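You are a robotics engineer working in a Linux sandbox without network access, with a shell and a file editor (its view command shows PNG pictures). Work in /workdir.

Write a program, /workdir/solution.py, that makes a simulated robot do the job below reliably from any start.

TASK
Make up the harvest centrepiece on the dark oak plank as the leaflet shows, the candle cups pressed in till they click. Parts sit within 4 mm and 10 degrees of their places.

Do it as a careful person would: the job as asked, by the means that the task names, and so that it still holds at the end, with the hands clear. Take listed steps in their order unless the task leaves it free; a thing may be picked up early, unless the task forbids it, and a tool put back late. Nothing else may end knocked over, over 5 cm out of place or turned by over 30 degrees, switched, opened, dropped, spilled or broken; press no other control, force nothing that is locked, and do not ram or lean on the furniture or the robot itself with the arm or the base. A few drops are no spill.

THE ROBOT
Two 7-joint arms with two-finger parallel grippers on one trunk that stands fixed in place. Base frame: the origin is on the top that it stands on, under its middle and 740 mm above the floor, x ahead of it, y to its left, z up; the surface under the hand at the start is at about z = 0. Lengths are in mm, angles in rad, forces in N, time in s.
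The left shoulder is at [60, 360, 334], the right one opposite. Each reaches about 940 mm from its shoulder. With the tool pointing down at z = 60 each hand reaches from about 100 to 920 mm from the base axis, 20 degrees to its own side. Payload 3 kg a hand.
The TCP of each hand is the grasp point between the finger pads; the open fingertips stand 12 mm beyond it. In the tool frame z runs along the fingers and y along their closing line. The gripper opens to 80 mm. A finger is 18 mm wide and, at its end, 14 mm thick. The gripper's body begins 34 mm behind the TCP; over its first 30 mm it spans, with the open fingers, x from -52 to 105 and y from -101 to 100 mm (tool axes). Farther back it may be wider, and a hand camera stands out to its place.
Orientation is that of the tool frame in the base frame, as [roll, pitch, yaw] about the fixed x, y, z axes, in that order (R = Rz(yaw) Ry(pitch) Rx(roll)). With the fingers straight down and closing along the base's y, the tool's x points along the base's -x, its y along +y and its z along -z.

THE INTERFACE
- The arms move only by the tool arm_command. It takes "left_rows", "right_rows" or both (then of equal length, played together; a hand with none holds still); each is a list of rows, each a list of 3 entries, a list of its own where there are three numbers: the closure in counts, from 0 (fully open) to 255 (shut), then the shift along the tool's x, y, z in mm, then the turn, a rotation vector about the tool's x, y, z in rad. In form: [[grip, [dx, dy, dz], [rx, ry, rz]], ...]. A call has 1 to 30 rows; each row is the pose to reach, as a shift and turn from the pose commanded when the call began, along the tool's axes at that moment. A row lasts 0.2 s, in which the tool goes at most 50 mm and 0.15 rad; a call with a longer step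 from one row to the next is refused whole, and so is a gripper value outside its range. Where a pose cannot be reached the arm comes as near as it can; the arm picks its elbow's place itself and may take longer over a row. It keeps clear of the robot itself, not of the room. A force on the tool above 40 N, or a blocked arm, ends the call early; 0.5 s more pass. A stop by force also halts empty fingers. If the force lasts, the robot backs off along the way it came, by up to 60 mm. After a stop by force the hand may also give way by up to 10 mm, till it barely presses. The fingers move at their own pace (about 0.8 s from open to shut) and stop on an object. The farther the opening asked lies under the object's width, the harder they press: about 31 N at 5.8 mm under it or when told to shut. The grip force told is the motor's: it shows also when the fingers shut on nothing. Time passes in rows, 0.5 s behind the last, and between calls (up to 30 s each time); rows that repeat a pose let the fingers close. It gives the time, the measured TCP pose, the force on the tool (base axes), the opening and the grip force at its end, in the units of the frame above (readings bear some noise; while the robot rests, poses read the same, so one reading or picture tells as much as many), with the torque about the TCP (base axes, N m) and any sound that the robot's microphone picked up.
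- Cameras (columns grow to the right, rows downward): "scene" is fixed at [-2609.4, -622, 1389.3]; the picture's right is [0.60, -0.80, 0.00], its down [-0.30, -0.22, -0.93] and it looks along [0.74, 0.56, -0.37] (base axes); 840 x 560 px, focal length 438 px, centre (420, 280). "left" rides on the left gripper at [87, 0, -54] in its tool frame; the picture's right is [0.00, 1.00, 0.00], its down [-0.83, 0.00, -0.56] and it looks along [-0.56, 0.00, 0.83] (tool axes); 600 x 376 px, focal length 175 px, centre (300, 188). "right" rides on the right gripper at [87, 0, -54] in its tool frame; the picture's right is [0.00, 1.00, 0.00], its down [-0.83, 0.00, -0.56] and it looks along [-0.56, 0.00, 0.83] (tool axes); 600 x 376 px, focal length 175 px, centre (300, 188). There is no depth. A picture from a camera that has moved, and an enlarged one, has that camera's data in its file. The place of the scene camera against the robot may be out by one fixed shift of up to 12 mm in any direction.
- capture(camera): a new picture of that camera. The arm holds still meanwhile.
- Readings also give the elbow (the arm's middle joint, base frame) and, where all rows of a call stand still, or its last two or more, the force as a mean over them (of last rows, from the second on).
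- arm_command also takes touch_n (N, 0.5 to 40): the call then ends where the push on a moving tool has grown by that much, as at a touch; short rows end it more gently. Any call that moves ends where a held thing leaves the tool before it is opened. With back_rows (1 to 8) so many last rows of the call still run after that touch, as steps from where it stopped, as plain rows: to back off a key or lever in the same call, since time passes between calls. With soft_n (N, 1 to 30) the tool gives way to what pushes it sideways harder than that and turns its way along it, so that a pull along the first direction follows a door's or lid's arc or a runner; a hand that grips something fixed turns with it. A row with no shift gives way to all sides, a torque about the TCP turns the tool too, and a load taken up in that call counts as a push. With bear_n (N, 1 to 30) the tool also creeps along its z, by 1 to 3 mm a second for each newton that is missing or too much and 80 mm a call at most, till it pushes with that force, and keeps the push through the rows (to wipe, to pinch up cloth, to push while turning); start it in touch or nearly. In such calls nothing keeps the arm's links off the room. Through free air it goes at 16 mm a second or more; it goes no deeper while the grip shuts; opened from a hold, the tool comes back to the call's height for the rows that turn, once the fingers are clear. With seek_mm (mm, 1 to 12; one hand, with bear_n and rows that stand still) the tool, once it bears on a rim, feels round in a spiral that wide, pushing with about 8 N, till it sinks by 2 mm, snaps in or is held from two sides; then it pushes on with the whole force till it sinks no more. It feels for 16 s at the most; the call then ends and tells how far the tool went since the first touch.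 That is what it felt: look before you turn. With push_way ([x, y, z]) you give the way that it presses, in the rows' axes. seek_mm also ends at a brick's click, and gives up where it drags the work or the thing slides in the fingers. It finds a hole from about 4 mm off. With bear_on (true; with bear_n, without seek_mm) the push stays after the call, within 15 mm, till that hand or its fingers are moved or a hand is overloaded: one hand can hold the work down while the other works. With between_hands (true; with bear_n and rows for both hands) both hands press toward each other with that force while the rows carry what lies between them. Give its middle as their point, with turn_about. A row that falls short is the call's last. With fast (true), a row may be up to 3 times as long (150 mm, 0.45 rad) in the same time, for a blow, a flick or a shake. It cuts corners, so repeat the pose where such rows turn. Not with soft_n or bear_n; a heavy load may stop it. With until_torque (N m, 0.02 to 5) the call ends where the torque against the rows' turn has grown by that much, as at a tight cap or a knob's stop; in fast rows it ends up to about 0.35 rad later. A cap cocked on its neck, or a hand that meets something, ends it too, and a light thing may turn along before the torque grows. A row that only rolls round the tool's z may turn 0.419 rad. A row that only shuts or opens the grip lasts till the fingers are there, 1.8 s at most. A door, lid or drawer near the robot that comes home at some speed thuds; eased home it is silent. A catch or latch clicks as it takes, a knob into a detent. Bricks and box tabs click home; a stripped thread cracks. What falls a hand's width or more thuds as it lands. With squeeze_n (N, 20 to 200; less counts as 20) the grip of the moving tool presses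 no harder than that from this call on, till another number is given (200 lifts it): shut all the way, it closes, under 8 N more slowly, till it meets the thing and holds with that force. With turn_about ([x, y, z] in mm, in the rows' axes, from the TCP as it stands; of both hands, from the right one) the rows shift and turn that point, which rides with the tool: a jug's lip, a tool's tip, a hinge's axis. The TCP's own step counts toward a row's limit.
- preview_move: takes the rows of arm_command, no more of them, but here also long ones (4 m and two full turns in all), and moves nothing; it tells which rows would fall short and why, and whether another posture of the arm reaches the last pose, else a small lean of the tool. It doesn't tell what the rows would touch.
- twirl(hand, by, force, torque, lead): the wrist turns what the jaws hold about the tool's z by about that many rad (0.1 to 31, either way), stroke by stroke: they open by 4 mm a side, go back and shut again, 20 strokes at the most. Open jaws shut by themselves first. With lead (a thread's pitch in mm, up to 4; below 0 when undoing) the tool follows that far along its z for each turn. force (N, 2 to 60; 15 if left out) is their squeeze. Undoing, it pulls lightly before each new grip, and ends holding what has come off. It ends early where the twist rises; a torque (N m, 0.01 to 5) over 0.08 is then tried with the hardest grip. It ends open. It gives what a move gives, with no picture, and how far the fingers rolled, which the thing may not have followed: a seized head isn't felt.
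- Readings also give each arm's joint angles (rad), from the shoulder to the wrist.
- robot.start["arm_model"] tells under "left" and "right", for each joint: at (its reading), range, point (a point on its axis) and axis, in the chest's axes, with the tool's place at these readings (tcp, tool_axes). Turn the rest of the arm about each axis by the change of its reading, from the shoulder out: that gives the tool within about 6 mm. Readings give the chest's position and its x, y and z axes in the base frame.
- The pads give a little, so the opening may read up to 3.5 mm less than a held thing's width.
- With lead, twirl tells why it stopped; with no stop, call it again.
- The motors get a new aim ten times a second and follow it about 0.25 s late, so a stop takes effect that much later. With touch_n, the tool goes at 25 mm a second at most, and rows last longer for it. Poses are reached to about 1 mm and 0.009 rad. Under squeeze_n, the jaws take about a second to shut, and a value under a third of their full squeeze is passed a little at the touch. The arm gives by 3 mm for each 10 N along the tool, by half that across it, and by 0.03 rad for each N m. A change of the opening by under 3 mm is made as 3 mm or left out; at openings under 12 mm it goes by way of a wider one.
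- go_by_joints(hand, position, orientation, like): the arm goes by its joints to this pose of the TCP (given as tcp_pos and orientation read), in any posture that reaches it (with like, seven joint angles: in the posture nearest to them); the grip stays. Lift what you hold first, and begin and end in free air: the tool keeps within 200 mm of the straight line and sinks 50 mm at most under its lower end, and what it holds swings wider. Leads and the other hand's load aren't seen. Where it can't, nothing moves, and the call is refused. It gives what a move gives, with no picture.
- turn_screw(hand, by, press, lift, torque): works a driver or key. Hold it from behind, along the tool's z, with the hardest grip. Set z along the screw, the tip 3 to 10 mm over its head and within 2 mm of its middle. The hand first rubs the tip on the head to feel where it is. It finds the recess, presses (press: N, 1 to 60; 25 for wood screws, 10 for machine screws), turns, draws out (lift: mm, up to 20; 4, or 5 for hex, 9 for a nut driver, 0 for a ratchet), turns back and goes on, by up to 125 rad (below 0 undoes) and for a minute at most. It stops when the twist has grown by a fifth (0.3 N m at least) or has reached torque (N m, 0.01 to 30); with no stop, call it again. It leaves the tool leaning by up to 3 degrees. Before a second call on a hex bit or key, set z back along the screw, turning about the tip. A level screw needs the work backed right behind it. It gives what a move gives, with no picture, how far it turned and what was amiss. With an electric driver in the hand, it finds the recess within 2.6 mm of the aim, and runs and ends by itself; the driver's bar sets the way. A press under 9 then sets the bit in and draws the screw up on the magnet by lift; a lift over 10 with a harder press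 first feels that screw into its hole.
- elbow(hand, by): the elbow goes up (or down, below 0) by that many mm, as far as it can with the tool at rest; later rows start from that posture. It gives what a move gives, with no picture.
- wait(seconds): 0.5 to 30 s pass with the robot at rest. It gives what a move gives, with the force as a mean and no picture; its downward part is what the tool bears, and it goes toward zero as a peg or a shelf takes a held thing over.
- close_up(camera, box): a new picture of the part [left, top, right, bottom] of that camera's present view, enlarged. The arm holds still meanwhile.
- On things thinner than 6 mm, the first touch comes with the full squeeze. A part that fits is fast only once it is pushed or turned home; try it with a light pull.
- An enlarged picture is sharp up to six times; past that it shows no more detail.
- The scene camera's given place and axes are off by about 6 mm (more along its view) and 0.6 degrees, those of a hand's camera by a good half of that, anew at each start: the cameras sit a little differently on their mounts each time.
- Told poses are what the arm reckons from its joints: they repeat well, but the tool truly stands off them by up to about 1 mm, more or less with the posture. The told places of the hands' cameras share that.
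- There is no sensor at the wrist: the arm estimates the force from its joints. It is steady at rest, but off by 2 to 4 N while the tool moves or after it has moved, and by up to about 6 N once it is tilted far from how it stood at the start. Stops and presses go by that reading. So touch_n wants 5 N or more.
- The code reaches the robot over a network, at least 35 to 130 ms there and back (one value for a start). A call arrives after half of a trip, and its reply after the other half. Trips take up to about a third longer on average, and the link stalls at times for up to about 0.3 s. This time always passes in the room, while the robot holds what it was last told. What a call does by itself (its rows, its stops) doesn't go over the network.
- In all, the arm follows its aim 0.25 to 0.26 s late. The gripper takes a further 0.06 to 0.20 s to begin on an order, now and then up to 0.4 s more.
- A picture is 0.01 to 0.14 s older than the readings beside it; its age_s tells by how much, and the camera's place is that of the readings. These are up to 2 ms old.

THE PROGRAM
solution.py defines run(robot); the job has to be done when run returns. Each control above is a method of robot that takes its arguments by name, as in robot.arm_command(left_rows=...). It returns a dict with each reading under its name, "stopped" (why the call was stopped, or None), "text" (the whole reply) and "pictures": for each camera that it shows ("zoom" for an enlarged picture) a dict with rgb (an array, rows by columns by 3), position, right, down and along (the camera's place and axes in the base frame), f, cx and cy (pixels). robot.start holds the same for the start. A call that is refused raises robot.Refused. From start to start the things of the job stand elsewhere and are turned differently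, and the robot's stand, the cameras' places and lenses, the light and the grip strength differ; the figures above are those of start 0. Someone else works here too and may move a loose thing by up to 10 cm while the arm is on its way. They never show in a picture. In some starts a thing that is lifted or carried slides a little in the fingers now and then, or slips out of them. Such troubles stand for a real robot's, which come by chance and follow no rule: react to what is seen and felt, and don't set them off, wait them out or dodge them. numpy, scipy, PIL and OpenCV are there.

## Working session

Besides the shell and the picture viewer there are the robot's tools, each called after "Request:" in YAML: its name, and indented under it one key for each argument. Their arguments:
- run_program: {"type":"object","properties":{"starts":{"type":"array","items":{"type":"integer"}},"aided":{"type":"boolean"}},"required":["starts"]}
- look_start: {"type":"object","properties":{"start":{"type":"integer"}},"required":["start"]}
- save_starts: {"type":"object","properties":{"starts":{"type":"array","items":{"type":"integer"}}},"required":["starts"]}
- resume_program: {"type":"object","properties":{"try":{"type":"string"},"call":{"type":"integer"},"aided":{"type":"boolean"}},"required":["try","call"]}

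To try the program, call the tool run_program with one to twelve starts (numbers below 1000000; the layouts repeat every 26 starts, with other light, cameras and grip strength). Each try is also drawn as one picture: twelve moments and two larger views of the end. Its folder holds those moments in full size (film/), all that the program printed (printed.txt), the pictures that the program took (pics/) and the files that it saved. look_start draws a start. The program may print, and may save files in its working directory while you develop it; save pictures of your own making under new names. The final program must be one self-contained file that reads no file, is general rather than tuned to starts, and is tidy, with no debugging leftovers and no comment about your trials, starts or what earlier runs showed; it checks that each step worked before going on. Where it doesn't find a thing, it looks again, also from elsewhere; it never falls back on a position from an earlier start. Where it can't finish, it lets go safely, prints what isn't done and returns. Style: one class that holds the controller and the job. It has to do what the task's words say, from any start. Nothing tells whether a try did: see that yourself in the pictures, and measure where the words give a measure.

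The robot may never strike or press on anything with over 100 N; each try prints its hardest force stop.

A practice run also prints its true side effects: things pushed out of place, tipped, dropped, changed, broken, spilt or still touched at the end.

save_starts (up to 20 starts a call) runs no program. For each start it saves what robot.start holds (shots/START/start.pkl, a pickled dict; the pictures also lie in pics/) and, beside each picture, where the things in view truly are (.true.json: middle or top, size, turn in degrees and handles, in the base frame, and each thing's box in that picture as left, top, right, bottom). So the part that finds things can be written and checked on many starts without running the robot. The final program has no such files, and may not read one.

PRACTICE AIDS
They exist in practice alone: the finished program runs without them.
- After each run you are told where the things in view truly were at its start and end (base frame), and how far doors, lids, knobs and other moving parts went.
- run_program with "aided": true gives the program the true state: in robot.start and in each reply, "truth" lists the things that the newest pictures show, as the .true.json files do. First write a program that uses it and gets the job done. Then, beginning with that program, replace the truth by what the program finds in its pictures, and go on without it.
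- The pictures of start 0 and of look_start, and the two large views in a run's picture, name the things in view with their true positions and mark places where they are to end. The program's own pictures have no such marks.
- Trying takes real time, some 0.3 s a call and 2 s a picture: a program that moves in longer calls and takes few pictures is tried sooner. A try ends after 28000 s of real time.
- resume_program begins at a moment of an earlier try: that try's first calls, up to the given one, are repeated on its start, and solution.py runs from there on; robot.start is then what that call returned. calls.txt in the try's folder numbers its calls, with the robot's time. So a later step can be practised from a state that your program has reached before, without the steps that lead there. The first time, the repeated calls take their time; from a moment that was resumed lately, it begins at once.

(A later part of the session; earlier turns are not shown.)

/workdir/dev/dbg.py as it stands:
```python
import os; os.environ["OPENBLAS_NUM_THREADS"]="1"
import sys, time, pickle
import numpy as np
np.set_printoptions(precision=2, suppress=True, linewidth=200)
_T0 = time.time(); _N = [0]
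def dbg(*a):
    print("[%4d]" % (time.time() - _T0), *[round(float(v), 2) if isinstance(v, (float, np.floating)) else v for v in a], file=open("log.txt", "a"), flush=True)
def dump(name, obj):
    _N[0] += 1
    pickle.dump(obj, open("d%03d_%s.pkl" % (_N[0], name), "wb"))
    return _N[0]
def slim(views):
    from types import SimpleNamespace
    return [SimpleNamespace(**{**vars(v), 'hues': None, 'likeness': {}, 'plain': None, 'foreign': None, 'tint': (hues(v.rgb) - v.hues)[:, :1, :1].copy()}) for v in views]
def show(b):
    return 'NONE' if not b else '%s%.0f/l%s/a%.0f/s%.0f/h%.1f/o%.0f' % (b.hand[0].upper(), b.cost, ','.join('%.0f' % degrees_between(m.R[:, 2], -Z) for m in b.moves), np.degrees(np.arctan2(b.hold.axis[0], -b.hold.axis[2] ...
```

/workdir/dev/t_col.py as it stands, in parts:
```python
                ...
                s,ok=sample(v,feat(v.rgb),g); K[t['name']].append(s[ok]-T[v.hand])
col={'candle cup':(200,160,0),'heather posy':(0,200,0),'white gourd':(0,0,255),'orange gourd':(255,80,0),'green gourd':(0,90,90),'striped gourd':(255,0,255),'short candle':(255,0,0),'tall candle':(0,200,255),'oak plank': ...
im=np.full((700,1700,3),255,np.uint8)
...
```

```bash
cd /workdir && sh dev/lg.sh 025_28 | awk '/===== green gourd/{f=1} /===== striped/{f=0} f' | cut -c1-140; echo ------; sh dev/lg.sh 025_31 | awk '/===== green gourd/{f=1} /===== striped/{f=0} f' | grep -v "=====\|^check\|direct . NONE" | sed 's/green gourd //' | cut -c1-110 | head -60
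```

```text
1764 ===== green gourd 7 t 1327.8 cpu 248.04
NO ROUTE left 35 [0.72 0.26 0.48 2. 0.32 1.1 -2.12] [-0.31 -0.8 2.08 1.96 0.1 1.3 -0.94]
NO ROUTE left 50 [0.72 0.26 0.48 2. 0.32 1.1 -2.12] [-0.31 -0.8 2.08 1.96 0.1 1.3 -0.94]
NO ROUTE left 20 [0.72 0.26 0.48 2. 0.32 1.1 -2.12] [-0.31 -0.8 2.08 1.96 0.1 1.3 -0.94]
examine green gourd [178.83 -66.85 23.3] [1.29 -1.17 0.21] tilt 145.37 fit 0.76 32
direct 0 NONE
stopover 0 R18/l29,59/a120/s0/h0.6/o18/w44
direct 1 NONE
stopover 1 R17/l21,61/a128/s20/h2.0/o18/w44
direct 2 NONE
stopover 2 R15/l40,36/a-112/s0/h0.6/o18/w6
check 116 1.37 0.76
shut 4.4 16.8 [0.62 -0.03 -0.34] [-3.2 1.03 0.02]
laid [165.09 32.23 23.77] 91.6 [1.2 0.6 -0.3]
1924 ===== green gourd 7 t 1424.3 cpu 280.91
NO ROUTE right 35 [0.68 0.14 0.52 2.3 -0.1 0.73 -1.86] [-0.35 -0.77 2.16 1.93 0.06 1.32 -0.88]
NO ROUTE right 50 [0.68 0.14 0.52 2.3 -0.1 0.73 -1.86] [-0.35 -0.77 2.16 1.93 0.06 1.32 -0.88]
NO ROUTE right 20 [0.68 0.14 0.52 2.3 -0.1 0.73 -1.86] [-0.35 -0.77 2.16 1.93 0.06 1.32 -0.88]
examine green gourd [169.12 71.35 21.67] [3.88 -2.86 -0.93] tilt 84.21 fit 0.72 33
direct 0 R5/l22,64/a64/s0/h0.1/o18/w44
check 120 0.57 0.76
shut 40.6 15.7 [-0.13 -0.02 -0.25] [-0.84 0.03 2.14]
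over R3/l64/a64/s0/h0.1/o12/w44 
measured green gourd [-0.24 0.98 -1.43] 1.06 fit 0.17 open 40.6 sep 54 34
 push 1.7/1 0.6/2
verify green gourd [0.33 0.82 -0.86] 1.77 fit 0.52 35
------
examine [152.96 13.31 23.24] [-1.29 -1.27 -0.9] tilt 146.76 fit 0.61 32
stopover 0 L18/l25,61/a152/s0/h1.1/o18/w44
stopover 1 NONE
stopover 2 L18/l32,37/a-128/s0/h0.1/o18/w6
shut 4.1 20.2 [-0.22 0.06 -0.18] [0.46 0.41 1.02]
shift left [-0. -0. -10.] TOUCH None [-1.2 -2.5 0.4]
laid [404.59 563.01 26.05] 91.42 [-1.2 -2.5 0.4]
examine [432.54 528.37 19.91] [27.96 7.35 -5.09] tilt 85.0 fit 0.71 33
2225 SETBACK the is not where it was
2248 stock 34
extent (np.float64(-430.0), np.float64(830.0), np.float64(775.0))
examine [432.28 528.58 19.88] [0.27 0.3 -1.17] tilt 86.08 fit 0.73 35
direct 0 L9/l55,32/a-32/s0/h0.1/o18/w44
shut 41.0 18.1 [0.03 -0.08 0.49] [0.74 0.19 2.73]
over L8/l32/a-32/s0/h0.1/o12/w44 
REFUSED left it found no way there; nothing moved [1.46 -0.36 -1.51 2.87 -2.31 -0.16 0.81] [1.53 -0.37 -1.53 2
REFUSED left it found no way there; nothing moved [1.46 -0.36 -1.51 2.87 -2.31 -0.16 0.81] [1.51 -0.37 -1.52 2
REFUSED left it found no way there; nothing moved [1.46 -0.36 -1.51 2.87 -2.31 -0.16 0.81] [1.51 -0.37 -1.52 2
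over L11/l32/a-32/s0/h0.1/o12/w44 
REFUSED left it found no way there; nothing moved [1.46 -0.36 -1.51 2.87 -2.31 -0.16 0.81] [1.51 -0.37 -1.52 2
REFUSED left it found no way there; nothing moved [1.46 -0.36 -1.51 2.87 -2.31 -0.16 0.81] [1.51 -0.37 -1.52 2
REFUSED left it found no way there; nothing moved [1.46 -0.36 -1.51 2.87 -2.31 -0.16 0.81] [1.51 -0.37 -1.52 2
over L15/l32/a-32/s0/h0.1/o12/w44 
REFUSED left it found no way there; nothing moved [1.46 -0.36 -1.51 2.87 -2.31 -0.16 0.81] [1.51 -0.37 -1.52 2
REFUSED left it found no way there; nothing moved [1.46 -0.36 -1.51 2.87 -2.31 -0.16 0.81] [1.51 -0.37 -1.52 2
REFUSED left it found no way there; nothing moved [1.46 -0.36 -1.51 2.87 -2.31 -0.16 0.81] [1.51 -0.37 -1.52 2
over L19/l32/a-32/s0/h0.1/o12/w44 
REFUSED left it found no way there; nothing moved [1.46 -0.36 -1.51 2.87 -2.31 -0.16 0.81] [1.51 -0.37 -1.52 2
REFUSED left it found no way there; nothing moved [1.46 -0.36 -1.51 2.87 -2.31 -0.16 0.81] [1.51 -0.37 -1.52 2
REFUSED left it found no way there; nothing moved [1.46 -0.36 -1.51 2.87 -2.31 -0.16 0.81] [1.51 -0.37 -1.52 2
laid [549.77 -21.08 4.86] 64.89 [-2.1 -0.4 2.5]
examine [510.04 -52.1 19.97] [-12.81 -4.15 -2.71] tilt 93.71 fit 0.61 36
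stopover 0 R10/l6,23/a88/s0/h0.0/o18/w44
shut 41.0 16.8 [-0.14 -0. 0.13] [-0.52 0.04 0.59]
laid [501.06 -126.07 4.4] 64.62 [-0.9 0.5 0.7]
examine [534.68 -160.04 19.89] [6.88 -7.04 -2.51] tilt 94.78 fit 0.64 37
stopover 0 L11/l7,23/a88/s0/h0.0/o18/w44
shut 41.0 17.8 [0.22 -0.06 0.21] [0.45 -0.95 -0.14]
laid [405.21 370.4 4.91] 64.8 [0.3 0.9 0.5]
examine [406.03 423.05 20.14] [0.83 14.65 -2.66] tilt 100.74 fit 0.7 38
stopover 0 L10/l16,23/a-88/s0/h0.1/o18/w44
shut 40.3 18.7 [-0.13 0.77 -0.12] [0.36 -2.17 0.83]
laid [351.31 638.53 4.73] 64.91 [-3.1 -0.2 2.7]
examine [381.29 602.8 19.89] [2.96 -8.96 -2.65] tilt 94.88 fit 0.68 39
stopover 0 L11/l31,9/a-64/s0/h0.0/o18/w44
shut 41.0 19.2 [-0.29 0.3 0.21] [1.37 -0.5 0.96]
laid [420.41 94.69 4.78] 64.75 [2.9 -1.4 0.]
examine [414.37 48.4 19.91] [-6.03 -8.3 -2.79] tilt 85.0 fit 0.63 40
stopover 0 R10/l3,23/a88/s0/h0.0/o18/w44
shut 40.9 17.2 [0.23 0.3 0.09] [-0.91 -0.26 0.29]
laid [525.05 -221.16 4.69] 64.91 [-0.5 0.3 0.2]
examine [524.35 -265.47 19.89] [-0.65 -6.27 -2.61] tilt 84.9 fit 0.62 41
stopover 0 L11/l3,23/a-88/s0/h0.0/o18/w44
shut 40.4 18.5 [-0.65 -0.13 0.41] [0.82 -1.9 1.17]
laid [456.43 605.43 3.91] 64.8 [-1.5 -0.9 0.7]
examine [494.84 633.27 19.99] [11.54 0.97 -1.81] tilt 89.73 fit 0.65 42
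direct 0 L26/l58,32/a-32/s0/h0.6/o18/w44
stopover 0 L13/l42,17/a-48/s0/h0.0/o18/w44
shut 40.2 19.0 [-0.34 -0.27 -0.09] [1.39 -2.69 3.23]
laid [140.74 -51. 4.8] 64.62 [0.3 -0.6 -0.3]
```

```bash
cd /workdir && wc -l src/*.py dev/dbg.py && cat src/10_geometry.py src/20_things.py
```

```text
  241 src/10_geometry.py
  115 src/20_things.py
  142 src/25_camera.py
  128 src/30_vision.py
  124 src/32_parts.py
   96 src/35_grasp.py
  214 src/40_motion.py
  257 src/50_look.py
  452 src/60_job.py
   16 dev/dbg.py
 1785 total
import itertools
from collections import Counter
from types import SimpleNamespace

import cv2
import numpy as np
from scipy.optimize import least_squares, minimize
from scipy.spatial.transform import Rotation

# ---------------------------------------------------------------- geometry (mm, rad)

X, Y, Z = np.eye(3)
DOWN = np.diag([-1.0, 1.0, -1.0])
norm = np.linalg.norm


def unit(v):
    return v / norm(v, axis=-1, keepdims=True)


def rot(axis, angle):
    """Rotation matrices about the x, y or z axis (0, 1, 2)."""
    angle = np.asarray(angle, float)
    i, j = (axis + 1) % 3, (axis + 2) % 3
    R = np.zeros(angle.shape + (3, 3))
    R[..., axis, axis] = 1
    R[..., i, i] = R[..., j, j] = np.cos(angle)
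    R[..., j, i] = np.sin(angle)
    R[..., i, j] = -np.sin(angle)
    return R


def turn(vector):
    return Rotation.from_rotvec(vector).as_matrix()


def frame_along(axis):
    """Some right-handed frame whose z is the given axis."""
    side = unit(np.cross(X if abs(axis[2]) > 0.95 else Z, axis))
    return np.column_stack([np.cross(side, axis), side, axis])


def degrees_between(a, b):
    return np.degrees(np.arccos(np.clip(np.sum(unit(a) * unit(b), axis=-1), -1, 1)))


def roll_pitch_yaw(R):
    yaw = np.arctan2(R[1, 0], R[0, 0])
    rest = rot(2, -yaw) @ R
    return np.array([np.arctan2(-rest[1, 2], rest[1, 1]), np.arctan2(-rest[2, 0], rest[0, 0]), yaw]).tolist()


def tool_axes(yaw, pitch=0.0):
    """The tool pointing down, then leant away from its camera and yawed (degrees)."""
    return rot(2, np.radians(yaw)) @ rot(1, -np.radians(pitch)) @ DOWN


def solid(centre, half, axes=np.eye(3), rounding=0.0):
    """A box (three half sizes) or a cylinder (radius, half height) with rounded edges."""
    return SimpleNamespace(centre=np.asarray(centre, float), axes=axes, rounding=rounding,
                           half=np.asarray(half, float) - rounding)


def distance_to(body, points):
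    local = np.abs((points - body.centre) @ body.axes)
    if len(body.half) == 2:
        local = np.stack([np.hypot(local[..., 0], local[..., 1]), local[..., 2]], -1)
    over = np.moveaxis(local - body.half, -1, 0).copy()
    outside = np.sqrt((np.maximum(over, 0) ** 2).sum(0))
    return outside + np.minimum(over.max(0), 0) - body.rounding


def clearance(balls, solids, enough=60.0):
    """The least gap between each set of balls (..., n, xyzr) and the solids, up to what is enough."""
    sets = balls.reshape(-1, *balls.shape[-2:])
    gap = np.full(len(sets), float(enough))
    middles = sets[:, :, :3].mean(1)
    reach = (norm(sets[:, :, :3] - middles[:, None], axis=2) + sets[:, :, 3]).max(1)
    for body in solids:
        near = distance_to(body, middles) - reach < gap
        if near.any():
            close = sets[near]
            gap[near] = np.minimum(gap[near], (distance_to(body, close[..., :3]) - close[..., 3]).min(1))
    return gap.reshape(balls.shape[:-2])


def gap_between(a, b):
    """The least gap between two sets of balls."""
    pa, pb = a[..., :3], np.swapaxes(b[..., :3], -1, -2)
    square = (pa ** 2).sum(-1, keepdims=True) + (pb ** 2).sum(-2, keepdims=True) - 2 * pa @ pb
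    return (np.sqrt(np.abs(square)) - a[..., 3:] - b[..., None, :, 3]).min((-1, -2))


def carried(balls, p, R):
    """Balls given in a frame (or in many), in the base frame."""
    centres = balls[:, :3] @ np.swapaxes(R, -1, -2) + np.asarray(p)[..., None, :]
    return np.concatenate([centres, np.broadcast_to(balls[:, 3:], centres.shape[:-1] + (1,))], -1)


# ---------------------------------------------------------------- the robot's build

HANDS = ("left", "right")
OTHER = {"left": "right", "right": "left"}
SIDE = {"left": 1, "right": -1}
LIMITS = np.array([[-2.862, 2.862], [-1.727, 1.727], [-2.862, 2.862], [0.105, 3.036],
                   [-2.862, 2.862], [-0.575, 3.124], [-3.647, 2.076]])
UPPER_ARM = np.array([82.5, 0, 316])
FOREARM = np.array([-82.5, 0, 384])
WRIST = np.array([-88.0, 0, 207])
REST = np.array([-0.8, -0.6, 0.0, 2.2, 0.0, 1.55, -0.8])

# Balls that cover the links of the right arm, each in its joint's frame; the left is its mirror image.
LINK_BALLS = [np.array(balls, float) for balls in (
    [(0, 0, -290, 68), (0, 0, -220, 60), (0, 0, -150, 62), (0, -35, -75, 64), (0, -60, 0, 68), (0, 60, 0, 68)],
    [(0, 35, 75, 64), (0, 0, 140, 60), (0, 0, 195, 58)],
    [(0, 0, 245, 60), (45, 35, 285, 60), (82.5, 55, 316, 60)],
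    [(0, -55, 0, 60), (-45, -35, 35, 60), (-82.5, 0, 85, 60)],
    [(0, 0, -255, 58), (0, 15, -205, 60), (0, 65, -150, 44), (0, 80, -100, 42), (0, 80, -50, 46), (0, 72, 0, 58)],
    [(0, -10, 0, 54), (-45, 0, 0, 52), (-88, 0, -42, 50), (-88, 0, 0, 50), (-88, 0, 40, 48)])]
BENCH = solid((0, 0, -500), (3000, 3000, 500))
MAST = [solid((30, 0, 30), (52, 32)), solid((0, 0, 85), (85, 28, 18)),
        solid((-50, 0, 500), (35, 20, 450), rot(1, -0.14)), solid((-120, 0, 920), (80, 80, 90))]
PLINTHS = [body for y in (-360, 360) for body in (solid((60, y, 30), (72, 30)), solid((60, y, 120), (60, 120)),
                                                  solid((-15, y, 10), (85, 98, 10)), solid((0, y, 50), (70, 76, 50)))]
KEEP_OUT = [solid((60, y, 0), (104, 165), rounding=25) for y in (-360, 360)]  # the robot lets no hand in there


def shoulder(hand):
    return np.array([60.0, 360.0 * SIDE[hand], 334.0])


def mirror(hand):
    return np.array([-SIDE[hand], 1] * 3 + [-SIDE[hand]])


def joint_frames(hand, q):
    """Origin and axes of the frame behind each joint; the last one is the tool's."""
    q = np.asarray(q) * mirror(hand)
    p, R, frames = shoulder(hand), np.eye(3), []
    for i in range(7):
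        p = p + R @ {3: UPPER_ARM, 4: FOREARM, 6: WRIST}.get(i, np.zeros(3))
        R = R @ rot(1 if i % 2 else 2, q[..., i])
        frames.append((p, R))
    return frames


def solutions(hand, p, R, count):
    """Joint angles (..., n, 7) for tool poses, over a range of angles of the last joint; nan where there are none."""
    q7 = np.linspace(LIMITS[6, 0] + 0.1, LIMITS[6, 1] - 0.1, count) * mirror(hand)[6]
    R6 = R[..., None, :, :] @ rot(2, -q7)
    reach = p[..., None, :] - R6 @ WRIST - shoulder(hand)
    a, b = norm(UPPER_ARM), norm(FOREARM)
    found = []
    with np.errstate(invalid="ignore", divide="ignore"):
        q4 = (np.radians(degrees_between(UPPER_ARM, FOREARM))
              + np.arccos(((reach ** 2).sum(-1) - a * a - b * b) / (2 * a * b)))
        v = rot(1, -q4) @ UPPER_ARM + FOREARM
        w = np.einsum("...ji,...j->...i", R6, reach)
        twist = np.arcsin(-w[..., 1] / v[..., 0])
        for q5 in (twist, np.pi - twist):
            q6 = np.arctan2(np.cos(q5) * v[..., 0], v[..., 2]) - np.arctan2(w[..., 0], w[..., 2])
            S = R6 @ rot(1, -q6) @ rot(2, -q5) @ rot(1, -q4)
            for k in (1, -1):
                q1, q3 = np.arctan2(k * S[..., 1, 2], k * S[..., 0, 2]), np.arctan2(k * S[..., 2, 1], -k * S[..., 2, 0])
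                found.append(np.stack([q1, k * np.arccos(S[..., 2, 2]), q3, q4, q5, q6, q7 + 0 * q6], -1))
        middle = LIMITS.mean(1)
        q = (np.concatenate(found, -2) * mirror(hand) - middle + np.pi) % (2 * np.pi) - np.pi + middle
        return np.where(joint_room(q).min(-1, keepdims=True) > 0.06, q, np.nan)


def postures(hand, p, R):
    q = solutions(hand, p, R, 90)
    return q[~np.isnan(q[:, 0])]


def joint_room(q):
    return np.minimum(q - LIMITS[:, 0], LIMITS[:, 1] - q)


def follow(hand, q, shift):
    """The postures into which a straight shift of the tool leads, and by how much each misses."""
    start, R = joint_frames(hand, q)[-1]
    steps = int(norm(shift) / 30) + 1
    for k in range(1, steps + 3):
        frames = joint_frames(hand, q)
        p, now = frames[-1]
        axes = [F[..., 1 if i % 2 else 2] * mirror(hand)[i] for i, (_, F) in enumerate(frames)]
        J = np.stack([np.concatenate([np.cross(a, p - o) / 300, a], -1) for a, (o, _) in zip(axes, frames)], -1)
        miss = start + shift * min(1, k / steps) - p
        error = np.concatenate([miss / 300, np.cross(now, R, axis=-2).sum(-1) / 2], -1)
        Jt = np.swapaxes(J, -1, -2)
        q = q + (Jt @ np.linalg.solve(J @ Jt + 1e-3 * np.eye(6), error[..., None]))[..., 0]
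    return q, norm(miss, axis=-1)


def strain(q):
    return 6 * (np.maximum(0.45 - joint_room(q), 0) ** 2).sum(-1)


def awkwardness(q):
    """Low for postures with the elbow high, the arm unwound and the joints far from their ends."""
    elbow = UPPER_ARM[2] * np.cos(q[..., 1]) - UPPER_ARM[0] * np.sin(q[..., 1]) * np.cos(q[..., 2])
    wound = np.abs(q[..., 0:6:2])
    return (strain(q) + (norm(UPPER_ARM) - elbow) / 250 + wound ** 2 @ (0.12, 0.24, 0.12)
            + 3 * (np.maximum(wound - (1.7, 1.2, 1.9), 0) ** 2).sum(-1)
            + 4 * np.maximum(1.0 - q[..., 3], 0) + 10 * np.maximum(-0.8 - q[..., 1], 0))


def least_awkwardness(hand, p, R):
    """For many tool poses, the awkwardness of the easiest posture; infinite where none is found."""
    return np.nan_to_num(awkwardness(solutions(hand, p, R, 24)), nan=np.inf).min(-1)


def finger_balls(opening):
    balls = [(x, y, z, 3) for x in (-6, 0, 6) for y in (3, 11) for z in (9, 3, -3)]
    balls += [(x, y, z, 4) for x in (-6.5, 6.5) for z, outer in ((-10, 14), (-17, 18), (-24, 22), (-31, 22))
              for y in (6, outer)]
    one = np.array(balls, float) + (0, opening / 2, 0, 0)
    return np.vstack([one, one * (1, -1, 1, 1)])


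def palm_balls():
    """The gripper's body, the box on its back, the camera on its stalk and the last link."""
    balls = [(x, y, -42, 8) for x in (-9, 9) for y in np.linspace(-93, 93, 17)]
    balls += [(0, y, z, r) for z, r in ((-62, 22), (-84, 25), (-106, 24)) for y in np.linspace(-82, 82, 9)]
    balls += [(-46, y, z, 6) for y in (-10, 0, 10) for z in (-50, -60, -70, -80)]
    balls += [(x, y, z, 6) for x, z in ((80, -62), (90, -55), (100, -72), (90, -79)) for y in (-10, 10)]
    balls += [(-32, 0, -58, 15), (90, 0, -67, 16), (70, 0, -78, 9), (55, 0, -84, 9), (40, 0, -90, 9),
              (0, 0, -95, 34), (0, 0, -135, 50), (0, 62, -132, 30), (0, -62, -132, 30)]
    return np.array(balls, float)


PALM = palm_balls()


def link_balls(hand, q):
    frames = joint_frames(hand, q)
    return np.concatenate([carried(balls * (1, -SIDE[hand], 1, 1), p, R)
                           for balls, (p, R) in zip(LINK_BALLS, frames)], -2)


# ---------------------------------------------------------------- the kit

BOARDS = {"plank": (340, 120, 45), "gourd block": (224, 144, 34), "candle block": (216, 130, 34)}
HOLES = np.array([(x, 28, 45) for x in (-130, -65, 0, 65, 130)] + [(x, -30, 45) for x in (-125, -41.67, 41.67, 125)])
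HOLE_RADII = (6.1, 6.8, 6.1, 6.8, 6.1, 3.2, 3.2, 3.2, 3.2)
CANDLE_SOCKETS = np.array([(x, 35, 8) for x in (-75, 0, 75)])
LEAFLET_LEAN = 0.47
LEAFLET_CORNERS = [(x, y, z) for x, z in ((0, 0), (134, 265), (193, 0)) for y in (-210, 210)]


def sort_of_part(name, pieces, middle, grips, mouth, seat):
    """A turned shape, measured up its axis from the tip that goes into the plank.

    pieces: (colour, [(height, radius), ...]), each convex, in their order from the tip
    middle: the height of the bulk
    grips: (width, heights, skews in degrees) of the ways to hold it, the proper way first
    mouth, seat: the tip's level above the bench where it enters and where it is home
    """
    spin = np.linspace(0, 2 * np.pi, 20, endpoint=False)
    hulls = [np.array([(r * np.cos(a), r * np.sin(a), s) for s, r in profile for a in spin]) for _, profile in pieces]
    ends = np.cumsum([0] + [len(hull) for hull in hulls])
    return SimpleNamespace(name=name, family=name.split()[-1], pieces=pieces, middle=middle, grips=grips,
                           mouth=mouth, seat=seat, length=pieces[-1][1][-1][0], points=np.vstack(hulls),
                           spans=[slice(a, b) for a, b in zip(ends, ends[1:])])


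def gourd(colour, radius, top, length, fullness):
    middle, half = (22 + top) / 2, (top - 22) / 2
    body = [(middle + half * k, radius * (0.3 + 0.7 * (1 - abs(k) ** fullness) ** (1 / fullness)))
            for k in np.sin(np.linspace(-np.pi / 2, np.pi / 2, 9))]
    pieces = [("pick", [(0, 1.2), (4.5, 2.75), (22, 2.75)]), (colour, body), ("stalk", [(top, 3.2), (length, 2.0)])]
    grips = [(2 * radius, [middle], [0]), (2 * radius, [middle], [20, -20, 38, -38]), (5.5, [9, 12], [0])]
    return sort_of_part(colour + " gourd", pieces, middle, grips, 45, 23)


def candle(name, colour, length):
    pieces = [(colour, [(0, 8.5), (3, 10.5), (length - 13, 10.5), (length - 1, 4)])]
    grips = [(21, [length - 28, length - 42], [0]), (21, np.linspace(20, length - 56, 4), [0])]
    return sort_of_part(name, pieces, length / 2, grips, 71, 51)


CUP = sort_of_part("candle cup", [("brass", [(0, 4.7), (2, 5.8), (16, 5.8)]),
                                  ("brass", [(16, 19), (18, 21), (19.5, 21)]),
                                  ("brass", [(19.5, 14), (42, 14.4)])],
                   28, [(28, [33, 35, 37], [0]), (28, [39], [0]), (11.6, [3, 6], [0])], 45, 29)
POSY = sort_of_part("heather posy", [("tube", [(0, 3), (5, 6.2), (48, 6.2)]), ("tube", [(48, 7.5), (55, 7.5)]),
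                                     ("heather", [(55, 5), (85, 13), (110, 15), (122, 12)])],
                    28, [(15, [40, 48], [0]), (12.4, [14, 22, 30], [0])], 45, 20.5)
TALL, SHORT = candle("tall candle", "cream", 150), candle("short candle", "red", 110)
GOURDS = [gourd("white", 23, 49.5, 60, 2.2), gourd("orange", 23.3, 47, 57, 2.2),
          gourd("green", 22, 62, 69, 2.2), gourd("striped", 23, 54, 62, 2.2)]

# The leaflet's steps: which sort of part goes to which of the plank's holes.
STEPS = [[(CUP, 0), (CUP, 2), (CUP, 4)], [(POSY, 1), (POSY, 3)], [(TALL, 2), (SHORT, 0), (SHORT, 4)],
         list(zip(GOURDS, (5, 6, 7, 8)))]


def middle_of(part):
    return part.tip + part.sort.middle * part.axis


def socket_level(part):
    """The level below which a loose part is hidden, as a candle is in its block."""
    return BOARDS["candle block"][2] if part.sort.family == "candle" and part.axis[2] > 0.95 else -np.inf


def moved(part, p, R):
    """A part given in a frame, in the base frame."""
    return SimpleNamespace(sort=part.sort, tip=p + R @ part.tip, axis=R @ part.axis)


def seen_from(part, p, R):
    return moved(part, -R.T @ p, R.T)


def part_points(sort, tip, axis):
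    return sort.points @ frame_along(axis).T + tip


def part_solids(part):
    solids = []
    for _, profile in part.sort.pieces:
        low, high, radius = profile[0][0], profile[-1][0], max(r for _, r in profile)
        half = (radius, (high - low) / 2)
        solids.append(solid(part.tip + part.axis * (low + high) / 2, half, frame_along(part.axis),
                            0.85 * min(half) * (len(profile) > 4)))
    return solids


def part_balls(part):
    heights, radii = np.array([ring for _, profile in part.sort.pieces for ring in profile]).T
    along = np.arange(4, part.sort.length, 14)
    return np.column_stack([part.tip + np.outer(along, part.axis), np.interp(along, heights, radii) + 1])


def on_board(place, points):
    return np.asarray(points, float) @ rot(2, place[2]).T + (place[0], place[1], 0)


def board_solid(name, place):
    half = np.array(BOARDS[name]) / 2
    return solid((place[0], place[1], half[2]), half, rot(2, place[2]))


def leaflet_solids(place):
    axes = rot(2, place[2]) @ rot(1, LEAFLET_LEAN)
    return [solid(on_board(place, (0, 0, 0)) + axes @ (10, 0, 148), (12, 213, 150), axes),
            solid(on_board(place, (160, 0, 130)), (40, 213, 130), rot(2, place[2]))]


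def corners(box):
    half = box.half[[0, -2, -1]] + box.rounding
    return box.centre + (np.array(list(itertools.product((-1, 1), repeat=3))) * half) @ box.axes.T
```

```bash
cd /workdir && cat src/35_grasp.py src/40_motion.py
```

```text
# ---------------------------------------------------------------- ways to hold a part

def upright(sort, tip):
    return SimpleNamespace(sort=sort, tip=np.asarray(tip, float), axis=Z)


def holds(sort, grip):
    """Poses of a part in the tool's frame for one way to hold it, each with a cost."""
    width, heights, skews = grip
    found = []
    for height, back, pitch, skew in itertools.product(heights, (0, 3, 6, 8.5), range(-176, 177, 8), skews):
        R = rot(0, np.radians(skew)) @ tool_axes(0, pitch)
        p = height * Z - back * R[:, 2]
        hold = seen_from(upright(sort, (0, 0, 0)), p, R)
        solids = part_solids(hold)
        firm = [body for body, (colour, _) in zip(solids, sort.pieces) if colour != "heather"]
        if clearance(PALM, solids) > 4 and clearance(finger_balls(width + 4), firm) > 1:
            hold.width = width
            hold.cost = (back / 8) ** 2 + (skew / 22) ** 2 + max(p[2] + 3 - sort.length, 3 - p[2], 0) / 1.5
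            found.append(hold)
    return found


def way_out(R, sideways):
    """The direction in which open fingers leave what lies between them: the steepest, or along the fingers."""
    return -R[..., 2] if sideways else unit(Z - R[..., 2:, 1] * R[..., :, 1])


def tool_poses(holds, part, solids, letting_go, matching=None):
    """All free tool poses at which a part at that pose lies in the fingers as one of the holds says.

    Each has its hold's number, the fingers' opening, the way up from it, and a cost for each hand."""
    spins = frame_along(part.axis) @ rot(2, np.radians(np.arange(0, 360, 10)))
    R = (spins @ np.array([frame_along(hold.axis).T for hold in holds])[:, None]).reshape(-1, 3, 3)
    number = np.arange(len(R)) // len(spins)
    p = part.tip - np.einsum("nij,nj->ni", R, np.array([hold.tip for hold in holds])[number])
    ways = SimpleNamespace(p=p, R=R, number=number, gap=np.full(len(R), 30.0))
    sideways = part.axis[2] > 0.5 and holds[0].width < 20

    def keep(chosen):
        vars(ways).update({name: values[chosen] for name, values in vars(ways).items()})

    def swept_gap(balls, lengths):
        if not len(ways.p):
            return ways.gap
        shifts = [k * (Z if letting_go else way_out(ways.R, sideways)) for k in lengths]
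        shifts += [-k * ways.R[:, :, 2] for k in (20, 45) if letting_go]
        gap = np.min([clearance(carried(balls, ways.p + shift, ways.R), solids[1:], 30) for shift in shifts], 0)
        return np.where(clearance(carried(balls, ways.p, ways.R), [BENCH]) > 1.2, np.minimum(gap, ways.gap), 0)

    keep((R[:, 2, 2] < -0.2) & (np.abs(R[:, 2, 1]) < 0.75))
    if matching:
        keep(np.isin(ways.number, matching.number[np.minimum(*matching.cost.values()) < 25]))
    plays = (12, 6) if letting_go else (18, 6)
    keep(swept_gap(finger_balls(holds[0].width + plays[-1])[::4], (0,)) > 1)
    ways.gap = swept_gap(PALM + (0, 0, 0, 3), (0, 25, 55))
    keep(ways.gap > 1)
    gaps = [swept_gap(finger_balls(holds[0].width + play), (0, 20)) for play in plays]
    tight = np.array([np.where(gap > 1, 9 / (np.abs(gap) + 1) + 6 / play, np.inf) for gap, play in zip(gaps, plays)])
    ways.opening = holds[0].width + np.array(plays)[tight.argmin(0)]
    ways.risk = tight.min(0) + 0.6 * (degrees_between(ways.R[:, :, 2], -Z) / 45) ** 2 + 2 * ways.R[:, 2, 1] ** 2
    keep(ways.risk < np.inf)
    ways.up = 85 * (Z + 0 * ways.p if letting_go else way_out(ways.R, sideways))
    _, first, ways.twin = np.unique(np.rint(ways.R * 50).astype(int).reshape(-1, 9), True, True, axis=0)
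    ways.cost = {hand: ways.risk + least_awkwardness(hand, (ways.p + ways.up)[first], ways.R[first])[ways.twin] + 0.5
                 for hand in HANDS}
    ways.solids, ways.checked = solids, {}
    return ways


def cheapest(ways, hand, count):
    """For each hold, the least cost of its tool poses."""
    least = np.full(count, np.inf)
    np.minimum.at(least, ways.number, ways.cost[hand])
    return least


def cost_of(plan):
    return plan.cost if plan else np.inf


def resting_tilts(sort):
    """The tilts at which a part rests on the bench, first the one with its tip down."""
    tilts = np.radians(np.arange(35, 91))
    lowest = (np.outer(np.cos(tilts), sort.points[:, 2]) - np.outer(np.sin(tilts), sort.points[:, 0])).argmin(1)
    tilt = min([*tilts[sort.points[lowest, 2] > 10], np.pi / 2]) + {"gourd": 0.1, "posy": -0.05}.get(sort.family, 0)
    return {"cup": [tilt, 1.85], "gourd": [tilt, 1.6], "candle": [0, tilt]}.get(sort.family, [tilt])


def resting_poses(sort, spot, tilt):
    for around in np.radians((0, 90, -90, 180, 45, -135, -45, 135)):
        axis = rot(2, around) @ rot(1, tilt) @ Z
        tip = spot - 0.55 * sort.length * axis
        yield SimpleNamespace(sort=sort, axis=axis, tip=tip + Z * (1 - part_points(sort, tip, axis)[:, 2].min()))


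# ---------------------------------------------------------------- the controller and the job

MOST_GOES = 12  # at one part


class Setback(Exception):
    """A step that did not work out."""


class Centrepiece:
    def __init__(self, robot):
        self.robot = robot
        self.state = robot.start
        self.random = np.random.default_rng(0)
        self.grip = {hand: 0 for hand in HANDS}
        self.held = {hand: None for hand in HANDS}
        self.mount = {hand: np.zeros(6) for hand in HANDS}
        self.failed = {hand: [] for hand in HANDS}
        self.tint = {}
        self.boards = {}
        self.leaflet = None
        self.extent = (-1000.0, 1000.0, 720.0)
        self.in_doubt = True
        self.plank_slid = False
        self.loose = []
        self.placed = {}
        self.vain_looks = []
        self.stopovers = []

    # ------------------------------------------------------------ readings and plain moves

    def pose(self, hand):
        return (np.array(self.state[hand + "_tcp_pos"], float),
                Rotation.from_euler("xyz", self.state[hand + "_orientation"]).as_matrix())

    def joints(self, hand):
        return np.array(self.state[hand + "_joint angles"], float)

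    def opening(self, hand):
        return self.state[hand + "_opening"]

    def force(self, hand):
        return np.array(self.state.get(hand + "_mean force", self.state[hand + "_ft_force"]), float)

    def shift(self, hand, by, step=20.0, rest=0, spin=np.zeros(3), **options):
        """Move the tool in a straight line; tell whether it went all the way."""
        p, R = self.pose(hand)
        count = int(np.clip(np.ceil(max(norm(by) / step, norm(spin) / 0.05)), 1, 30 - rest))
        rows = [[self.grip[hand], (R.T @ by * share).tolist(), (R.T @ spin * share).tolist()]
                for share in np.minimum(1, np.arange(1, count + rest + 1) / count)]
        self.state = self.robot.arm_command(**{hand + "_rows": rows}, **options)
        if self.state["stopped"] or "heard" in self.state: dbg("  shift", hand, by, self.state["stopped"], self.state.get("heard"), self.force(hand))  #DBG
        if not self.state["stopped"] and norm(self.pose(hand)[0] - p - by) > 4 and norm(by) > 12: T = carried(self.tool_balls(hand), *self.pose(hand)); dbg("SHORT", hand, by, self.pose(hand)[0] - p - by, "own", gap_between(T, link_balls(hand, self.joints(hand))[:9]), "other", gap_between(T, self.arm_balls(OTHER[hand])), gap_between(link_balls(hand, self.joints(hand))[6:], self.arm_balls(OTHER[hand])), "plinth", float(clearance(T, PLINTHS)), "mast", float(clearance(T, MAST)), "joint", joint_room(self.joints(hand)).min())  #DBG
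        return not self.state["stopped"] and norm(self.pose(hand)[0] - p - by) < 3

    def feel_to(self, hand, p, step):
        """Move the tool to a point, but not past a touch that recurs at one place; tell whether it got there."""
        for _ in range(4):
            before = self.pose(hand)[0]
            if self.shift(hand, p - before, step=step, touch_n=7):
                break
            self.check_hold(hand)
            if norm(self.pose(hand)[0] - before) < 2:
                break
            step = min(step, 1.5)
        return norm(self.pose(hand)[0] - p) < 3

    def home_in(self, hand, p, R, within=0.45):
        """Correct the tool's pose till its reading agrees with the one wanted."""
        for _ in range(6):
            at, axes = self.pose(hand)
            spin = Rotation.from_matrix(R @ axes.T).as_rotvec()
            spin *= norm(spin) > within / 50
            if norm(p - at) < within and not spin.any():
                break
            self.shift(hand, (p - at) * (1 if norm(p - at) > 1.5 else 0.6), step=8, rest=1, spin=spin)
            if self.state["stopped"]:
                return False
        return norm(self.pose(hand)[0] - p) < within + 1.5

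    def set_jaws(self, hand, opening, rest=0, **options):
        self.grip[hand] = int(round(255 * (1 - np.clip(opening / 80, 0, 1))))
        self.shift(hand, np.zeros(3), rest=rest, **options)

    # ------------------------------------------------------------ keeping clear

    def parts(self):
        return self.loose + list(self.placed.values())

    def obstacles(self, without=None):
        wall = solid((self.extent[2] + 490, 0, 0), (500, 3000, 3000))
        solids = [BENCH, wall, *MAST, *PLINTHS]
        solids += [board_solid(name, place) for name, place in self.boards.items()]
        if self.leaflet is not None:
            solids += leaflet_solids(self.leaflet)
        return solids + [body for part in self.parts() if part is not without for body in part_solids(part)]

    def tool_balls(self, hand):
        balls = [PALM, finger_balls(self.opening(hand))[::3]]
        if self.held[hand]:
            balls.append(part_balls(self.held[hand]))
        return np.vstack(balls)

    def arm_balls(self, hand, laden=True):
        q = self.joints(hand)
        tool = self.tool_balls(hand) if laden else np.vstack([PALM, finger_balls(self.opening(hand)) + (0, 0, 0, 1.5)])
        return np.vstack([link_balls(hand, q), carried(tool, *self.pose(hand))])

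    def room(self, hand, q, solids, other, with_tool=True):
        """The least gap that postures leave to the things and, beyond the robot's own margins, to the robot."""
        links, other = link_balls(hand, q), other[other[:, 3] > 7]
        trunk, arm = links[..., :9, :], links[..., 6:, :]
        tool = carried(self.tool_balls(hand), *joint_frames(hand, q)[-1])
        return np.minimum.reduce([
            clearance(arm, solids), clearance(tool, solids if with_tool else []),
            clearance(links[..., 6:15, :], MAST, 90) - 28, clearance(tool, MAST) - 5, clearance(tool, KEEP_OUT),
            gap_between(arm, other) - 32, gap_between(tool, other[2:]) - 20,
            gap_between(links[..., 19:, :], trunk) - 10, gap_between(tool, trunk[..., 2:, :]) - 20,
            gap_between(tool, links[..., 15:19, :]) + 15, 300 * (q[..., 1] + 1.05), 860 - links[..., 2].max(-1)])

    def best_posture(self, hand, p, R, onward=None, need=25.0, solids=None):
        """An easy posture for a tool pose in free air, from which a straight move may go onward; else None."""
        q = postures(hand, p, R)
        solids, other = solids or self.obstacles(), self.arm_balls(OTHER[hand])
        failures = sum(norm(p - at) < 40 and norm(R - axes) < 0.5 for at, axes in self.failed[hand])
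        cost = awkwardness(q) + 0.2 * norm(q - self.joints(hand), axis=1) + 4 * failures
        order = np.argsort(cost)[:60:1 + min(len(q) // 20, 3)]
        order = order[self.room(hand, q[order], solids, other) > need] if len(q) else order
        q, cost = q[order], cost[order]
        if onward is not None and len(q):
            end, miss = follow(hand, q, onward)
            gap = self.room(hand, end, solids, other, with_tool=False)
            free = (miss < 2) & (joint_room(end).min(-1) > 0.06) & (gap > 5)
            q, cost = q[free], (cost + strain(end) + np.maximum(40 - gap, 0) / 25)[free]
        return SimpleNamespace(hand=hand, q=q[cost.argmin()], cost=cost.min()) if len(q) else None

    def route(self, hand, goal, margin):
        """Postures that lead to the goal by free, straight joint moves (two trees grown together)."""
        start, solids, other = self.joints(hand), self.obstacles(), self.arm_balls(OTHER[hand])
        ends = np.array([start, goal])
        end_room = self.room(hand, ends, solids, other)

        def advance(a, b):
            q = np.linspace(a, b, int(np.abs(b - a).max() / 0.04) + 2)
            need = np.minimum(margin, (end_room - 3 + 25 * norm(q[:, None] - ends, axis=2)).min(1))
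            blocked = np.flatnonzero(self.room(hand, q, solids, other) < need)
            return (q[max(blocked[0] - 2, 0)], False) if len(blocked) else (b, True)

        def grow(tree, target):
            branch = min(tree, key=lambda way: norm(way[-1] - target))
            q, arrived = advance(branch[-1], target)
            if arrived or norm(q - branch[-1]) > 0.1:
                branch = branch + [q]
                tree.append(branch)
            return branch, arrived

        if advance(start, goal)[1]:
            return [goal]
        trees = [[[start]], [[goal]]]
        raised = np.vstack([follow(hand, ends, lift * Z)[0] for lift in (50, 110, 180)])
        for k in range(400):
            around = self.random.dirichlet((1, 1, 1, 1)) @ np.vstack([ends, raised[-2:]])
            sample = raised[k] if k < len(raised) else around + self.random.normal(size=7) * min(0.15 + k / 150, 1)
            out, _ = grow(trees[k % 2], np.clip(sample, LIMITS[:, 0] + 0.2, LIMITS[:, 1] - 0.2))
            back, joined = grow(trees[1 - k % 2], out[-1])
            if joined:
                way = (out + back[-2::-1])[::-1 if k % 2 else 1]
                short, i = [], 0
                while i < len(way) - 1:
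                    i = next(j for j in range(len(way) - 1, i, -1) if j == i + 1 or advance(way[i], way[j])[1])
                    short.append(way[i])
                return short
        return None

    def swing(self, hand, goal):
        """One straight joint move, in pieces short enough for the robot to take as they are."""
        q = np.linspace(self.joints(hand), goal, 21)
        path, axes = joint_frames(hand, q)[-1]
        bulge = norm(path - np.linspace(path[0], path[-1], 21), axis=1).max()
        if bulge < 150 and path[:, 2].min() > min(path[0, 2], path[-1, 2]) - 35:
            try:
                self.state = self.robot.go_by_joints(hand=hand, position=path[-1].tolist(),
                                                     orientation=roll_pitch_yaw(axes[-1]), like=goal.tolist())
                if self.state["stopped"] or norm(np.array(self.state[hand + "_elbow"]) - joint_frames(hand, goal)[3][0]) > 20 or "heard" in self.state: dbg("SWING", hand, self.state["stopped"], self.state.get("heard"), goal, self.joints(hand) - goal)  #DBG
                return not self.state["stopped"] and norm(self.pose(hand)[0] - path[-1]) < 5
            except self.robot.Refused:
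                if norm(path[-1] - path[0]) < 40 and np.abs(q[-1] - q[0]).max() < 0.4:
                    dbg("REFUSED", hand, sys.exc_info()[1], q[0], goal)  #DBG
                    return False
        return self.swing(hand, q[10]) and self.swing(hand, goal)

    def travel(self, hand, goal):
        """Take the arm to a posture through free air; tell whether it got there."""
        if np.abs(self.joints(hand) - goal).max() < 0.004:
            return True
        for margin in (35, 50, 20):
            way = self.route(hand, goal, margin)
            if not way: dbg("NO ROUTE", hand, margin, self.joints(hand), goal)  #DBG
            arrived = bool(way) and all(self.swing(hand, q) for q in way)
            self.check_hold(hand)
            if arrived:
                return True
        self.failed[hand].append(joint_frames(hand, goal)[-1])
        return False

    def park(self, hand):
        return np.abs(self.joints(hand) - REST).max() < 0.1 or self.travel(hand, REST)

    def check_hold(self, hand):
        part = self.held[hand]
        if part and self.opening(hand) < 0.4 * part.width:
            self.held[hand] = None
            raise Setback(f"the {part.sort.name} is not in the fingers")
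```

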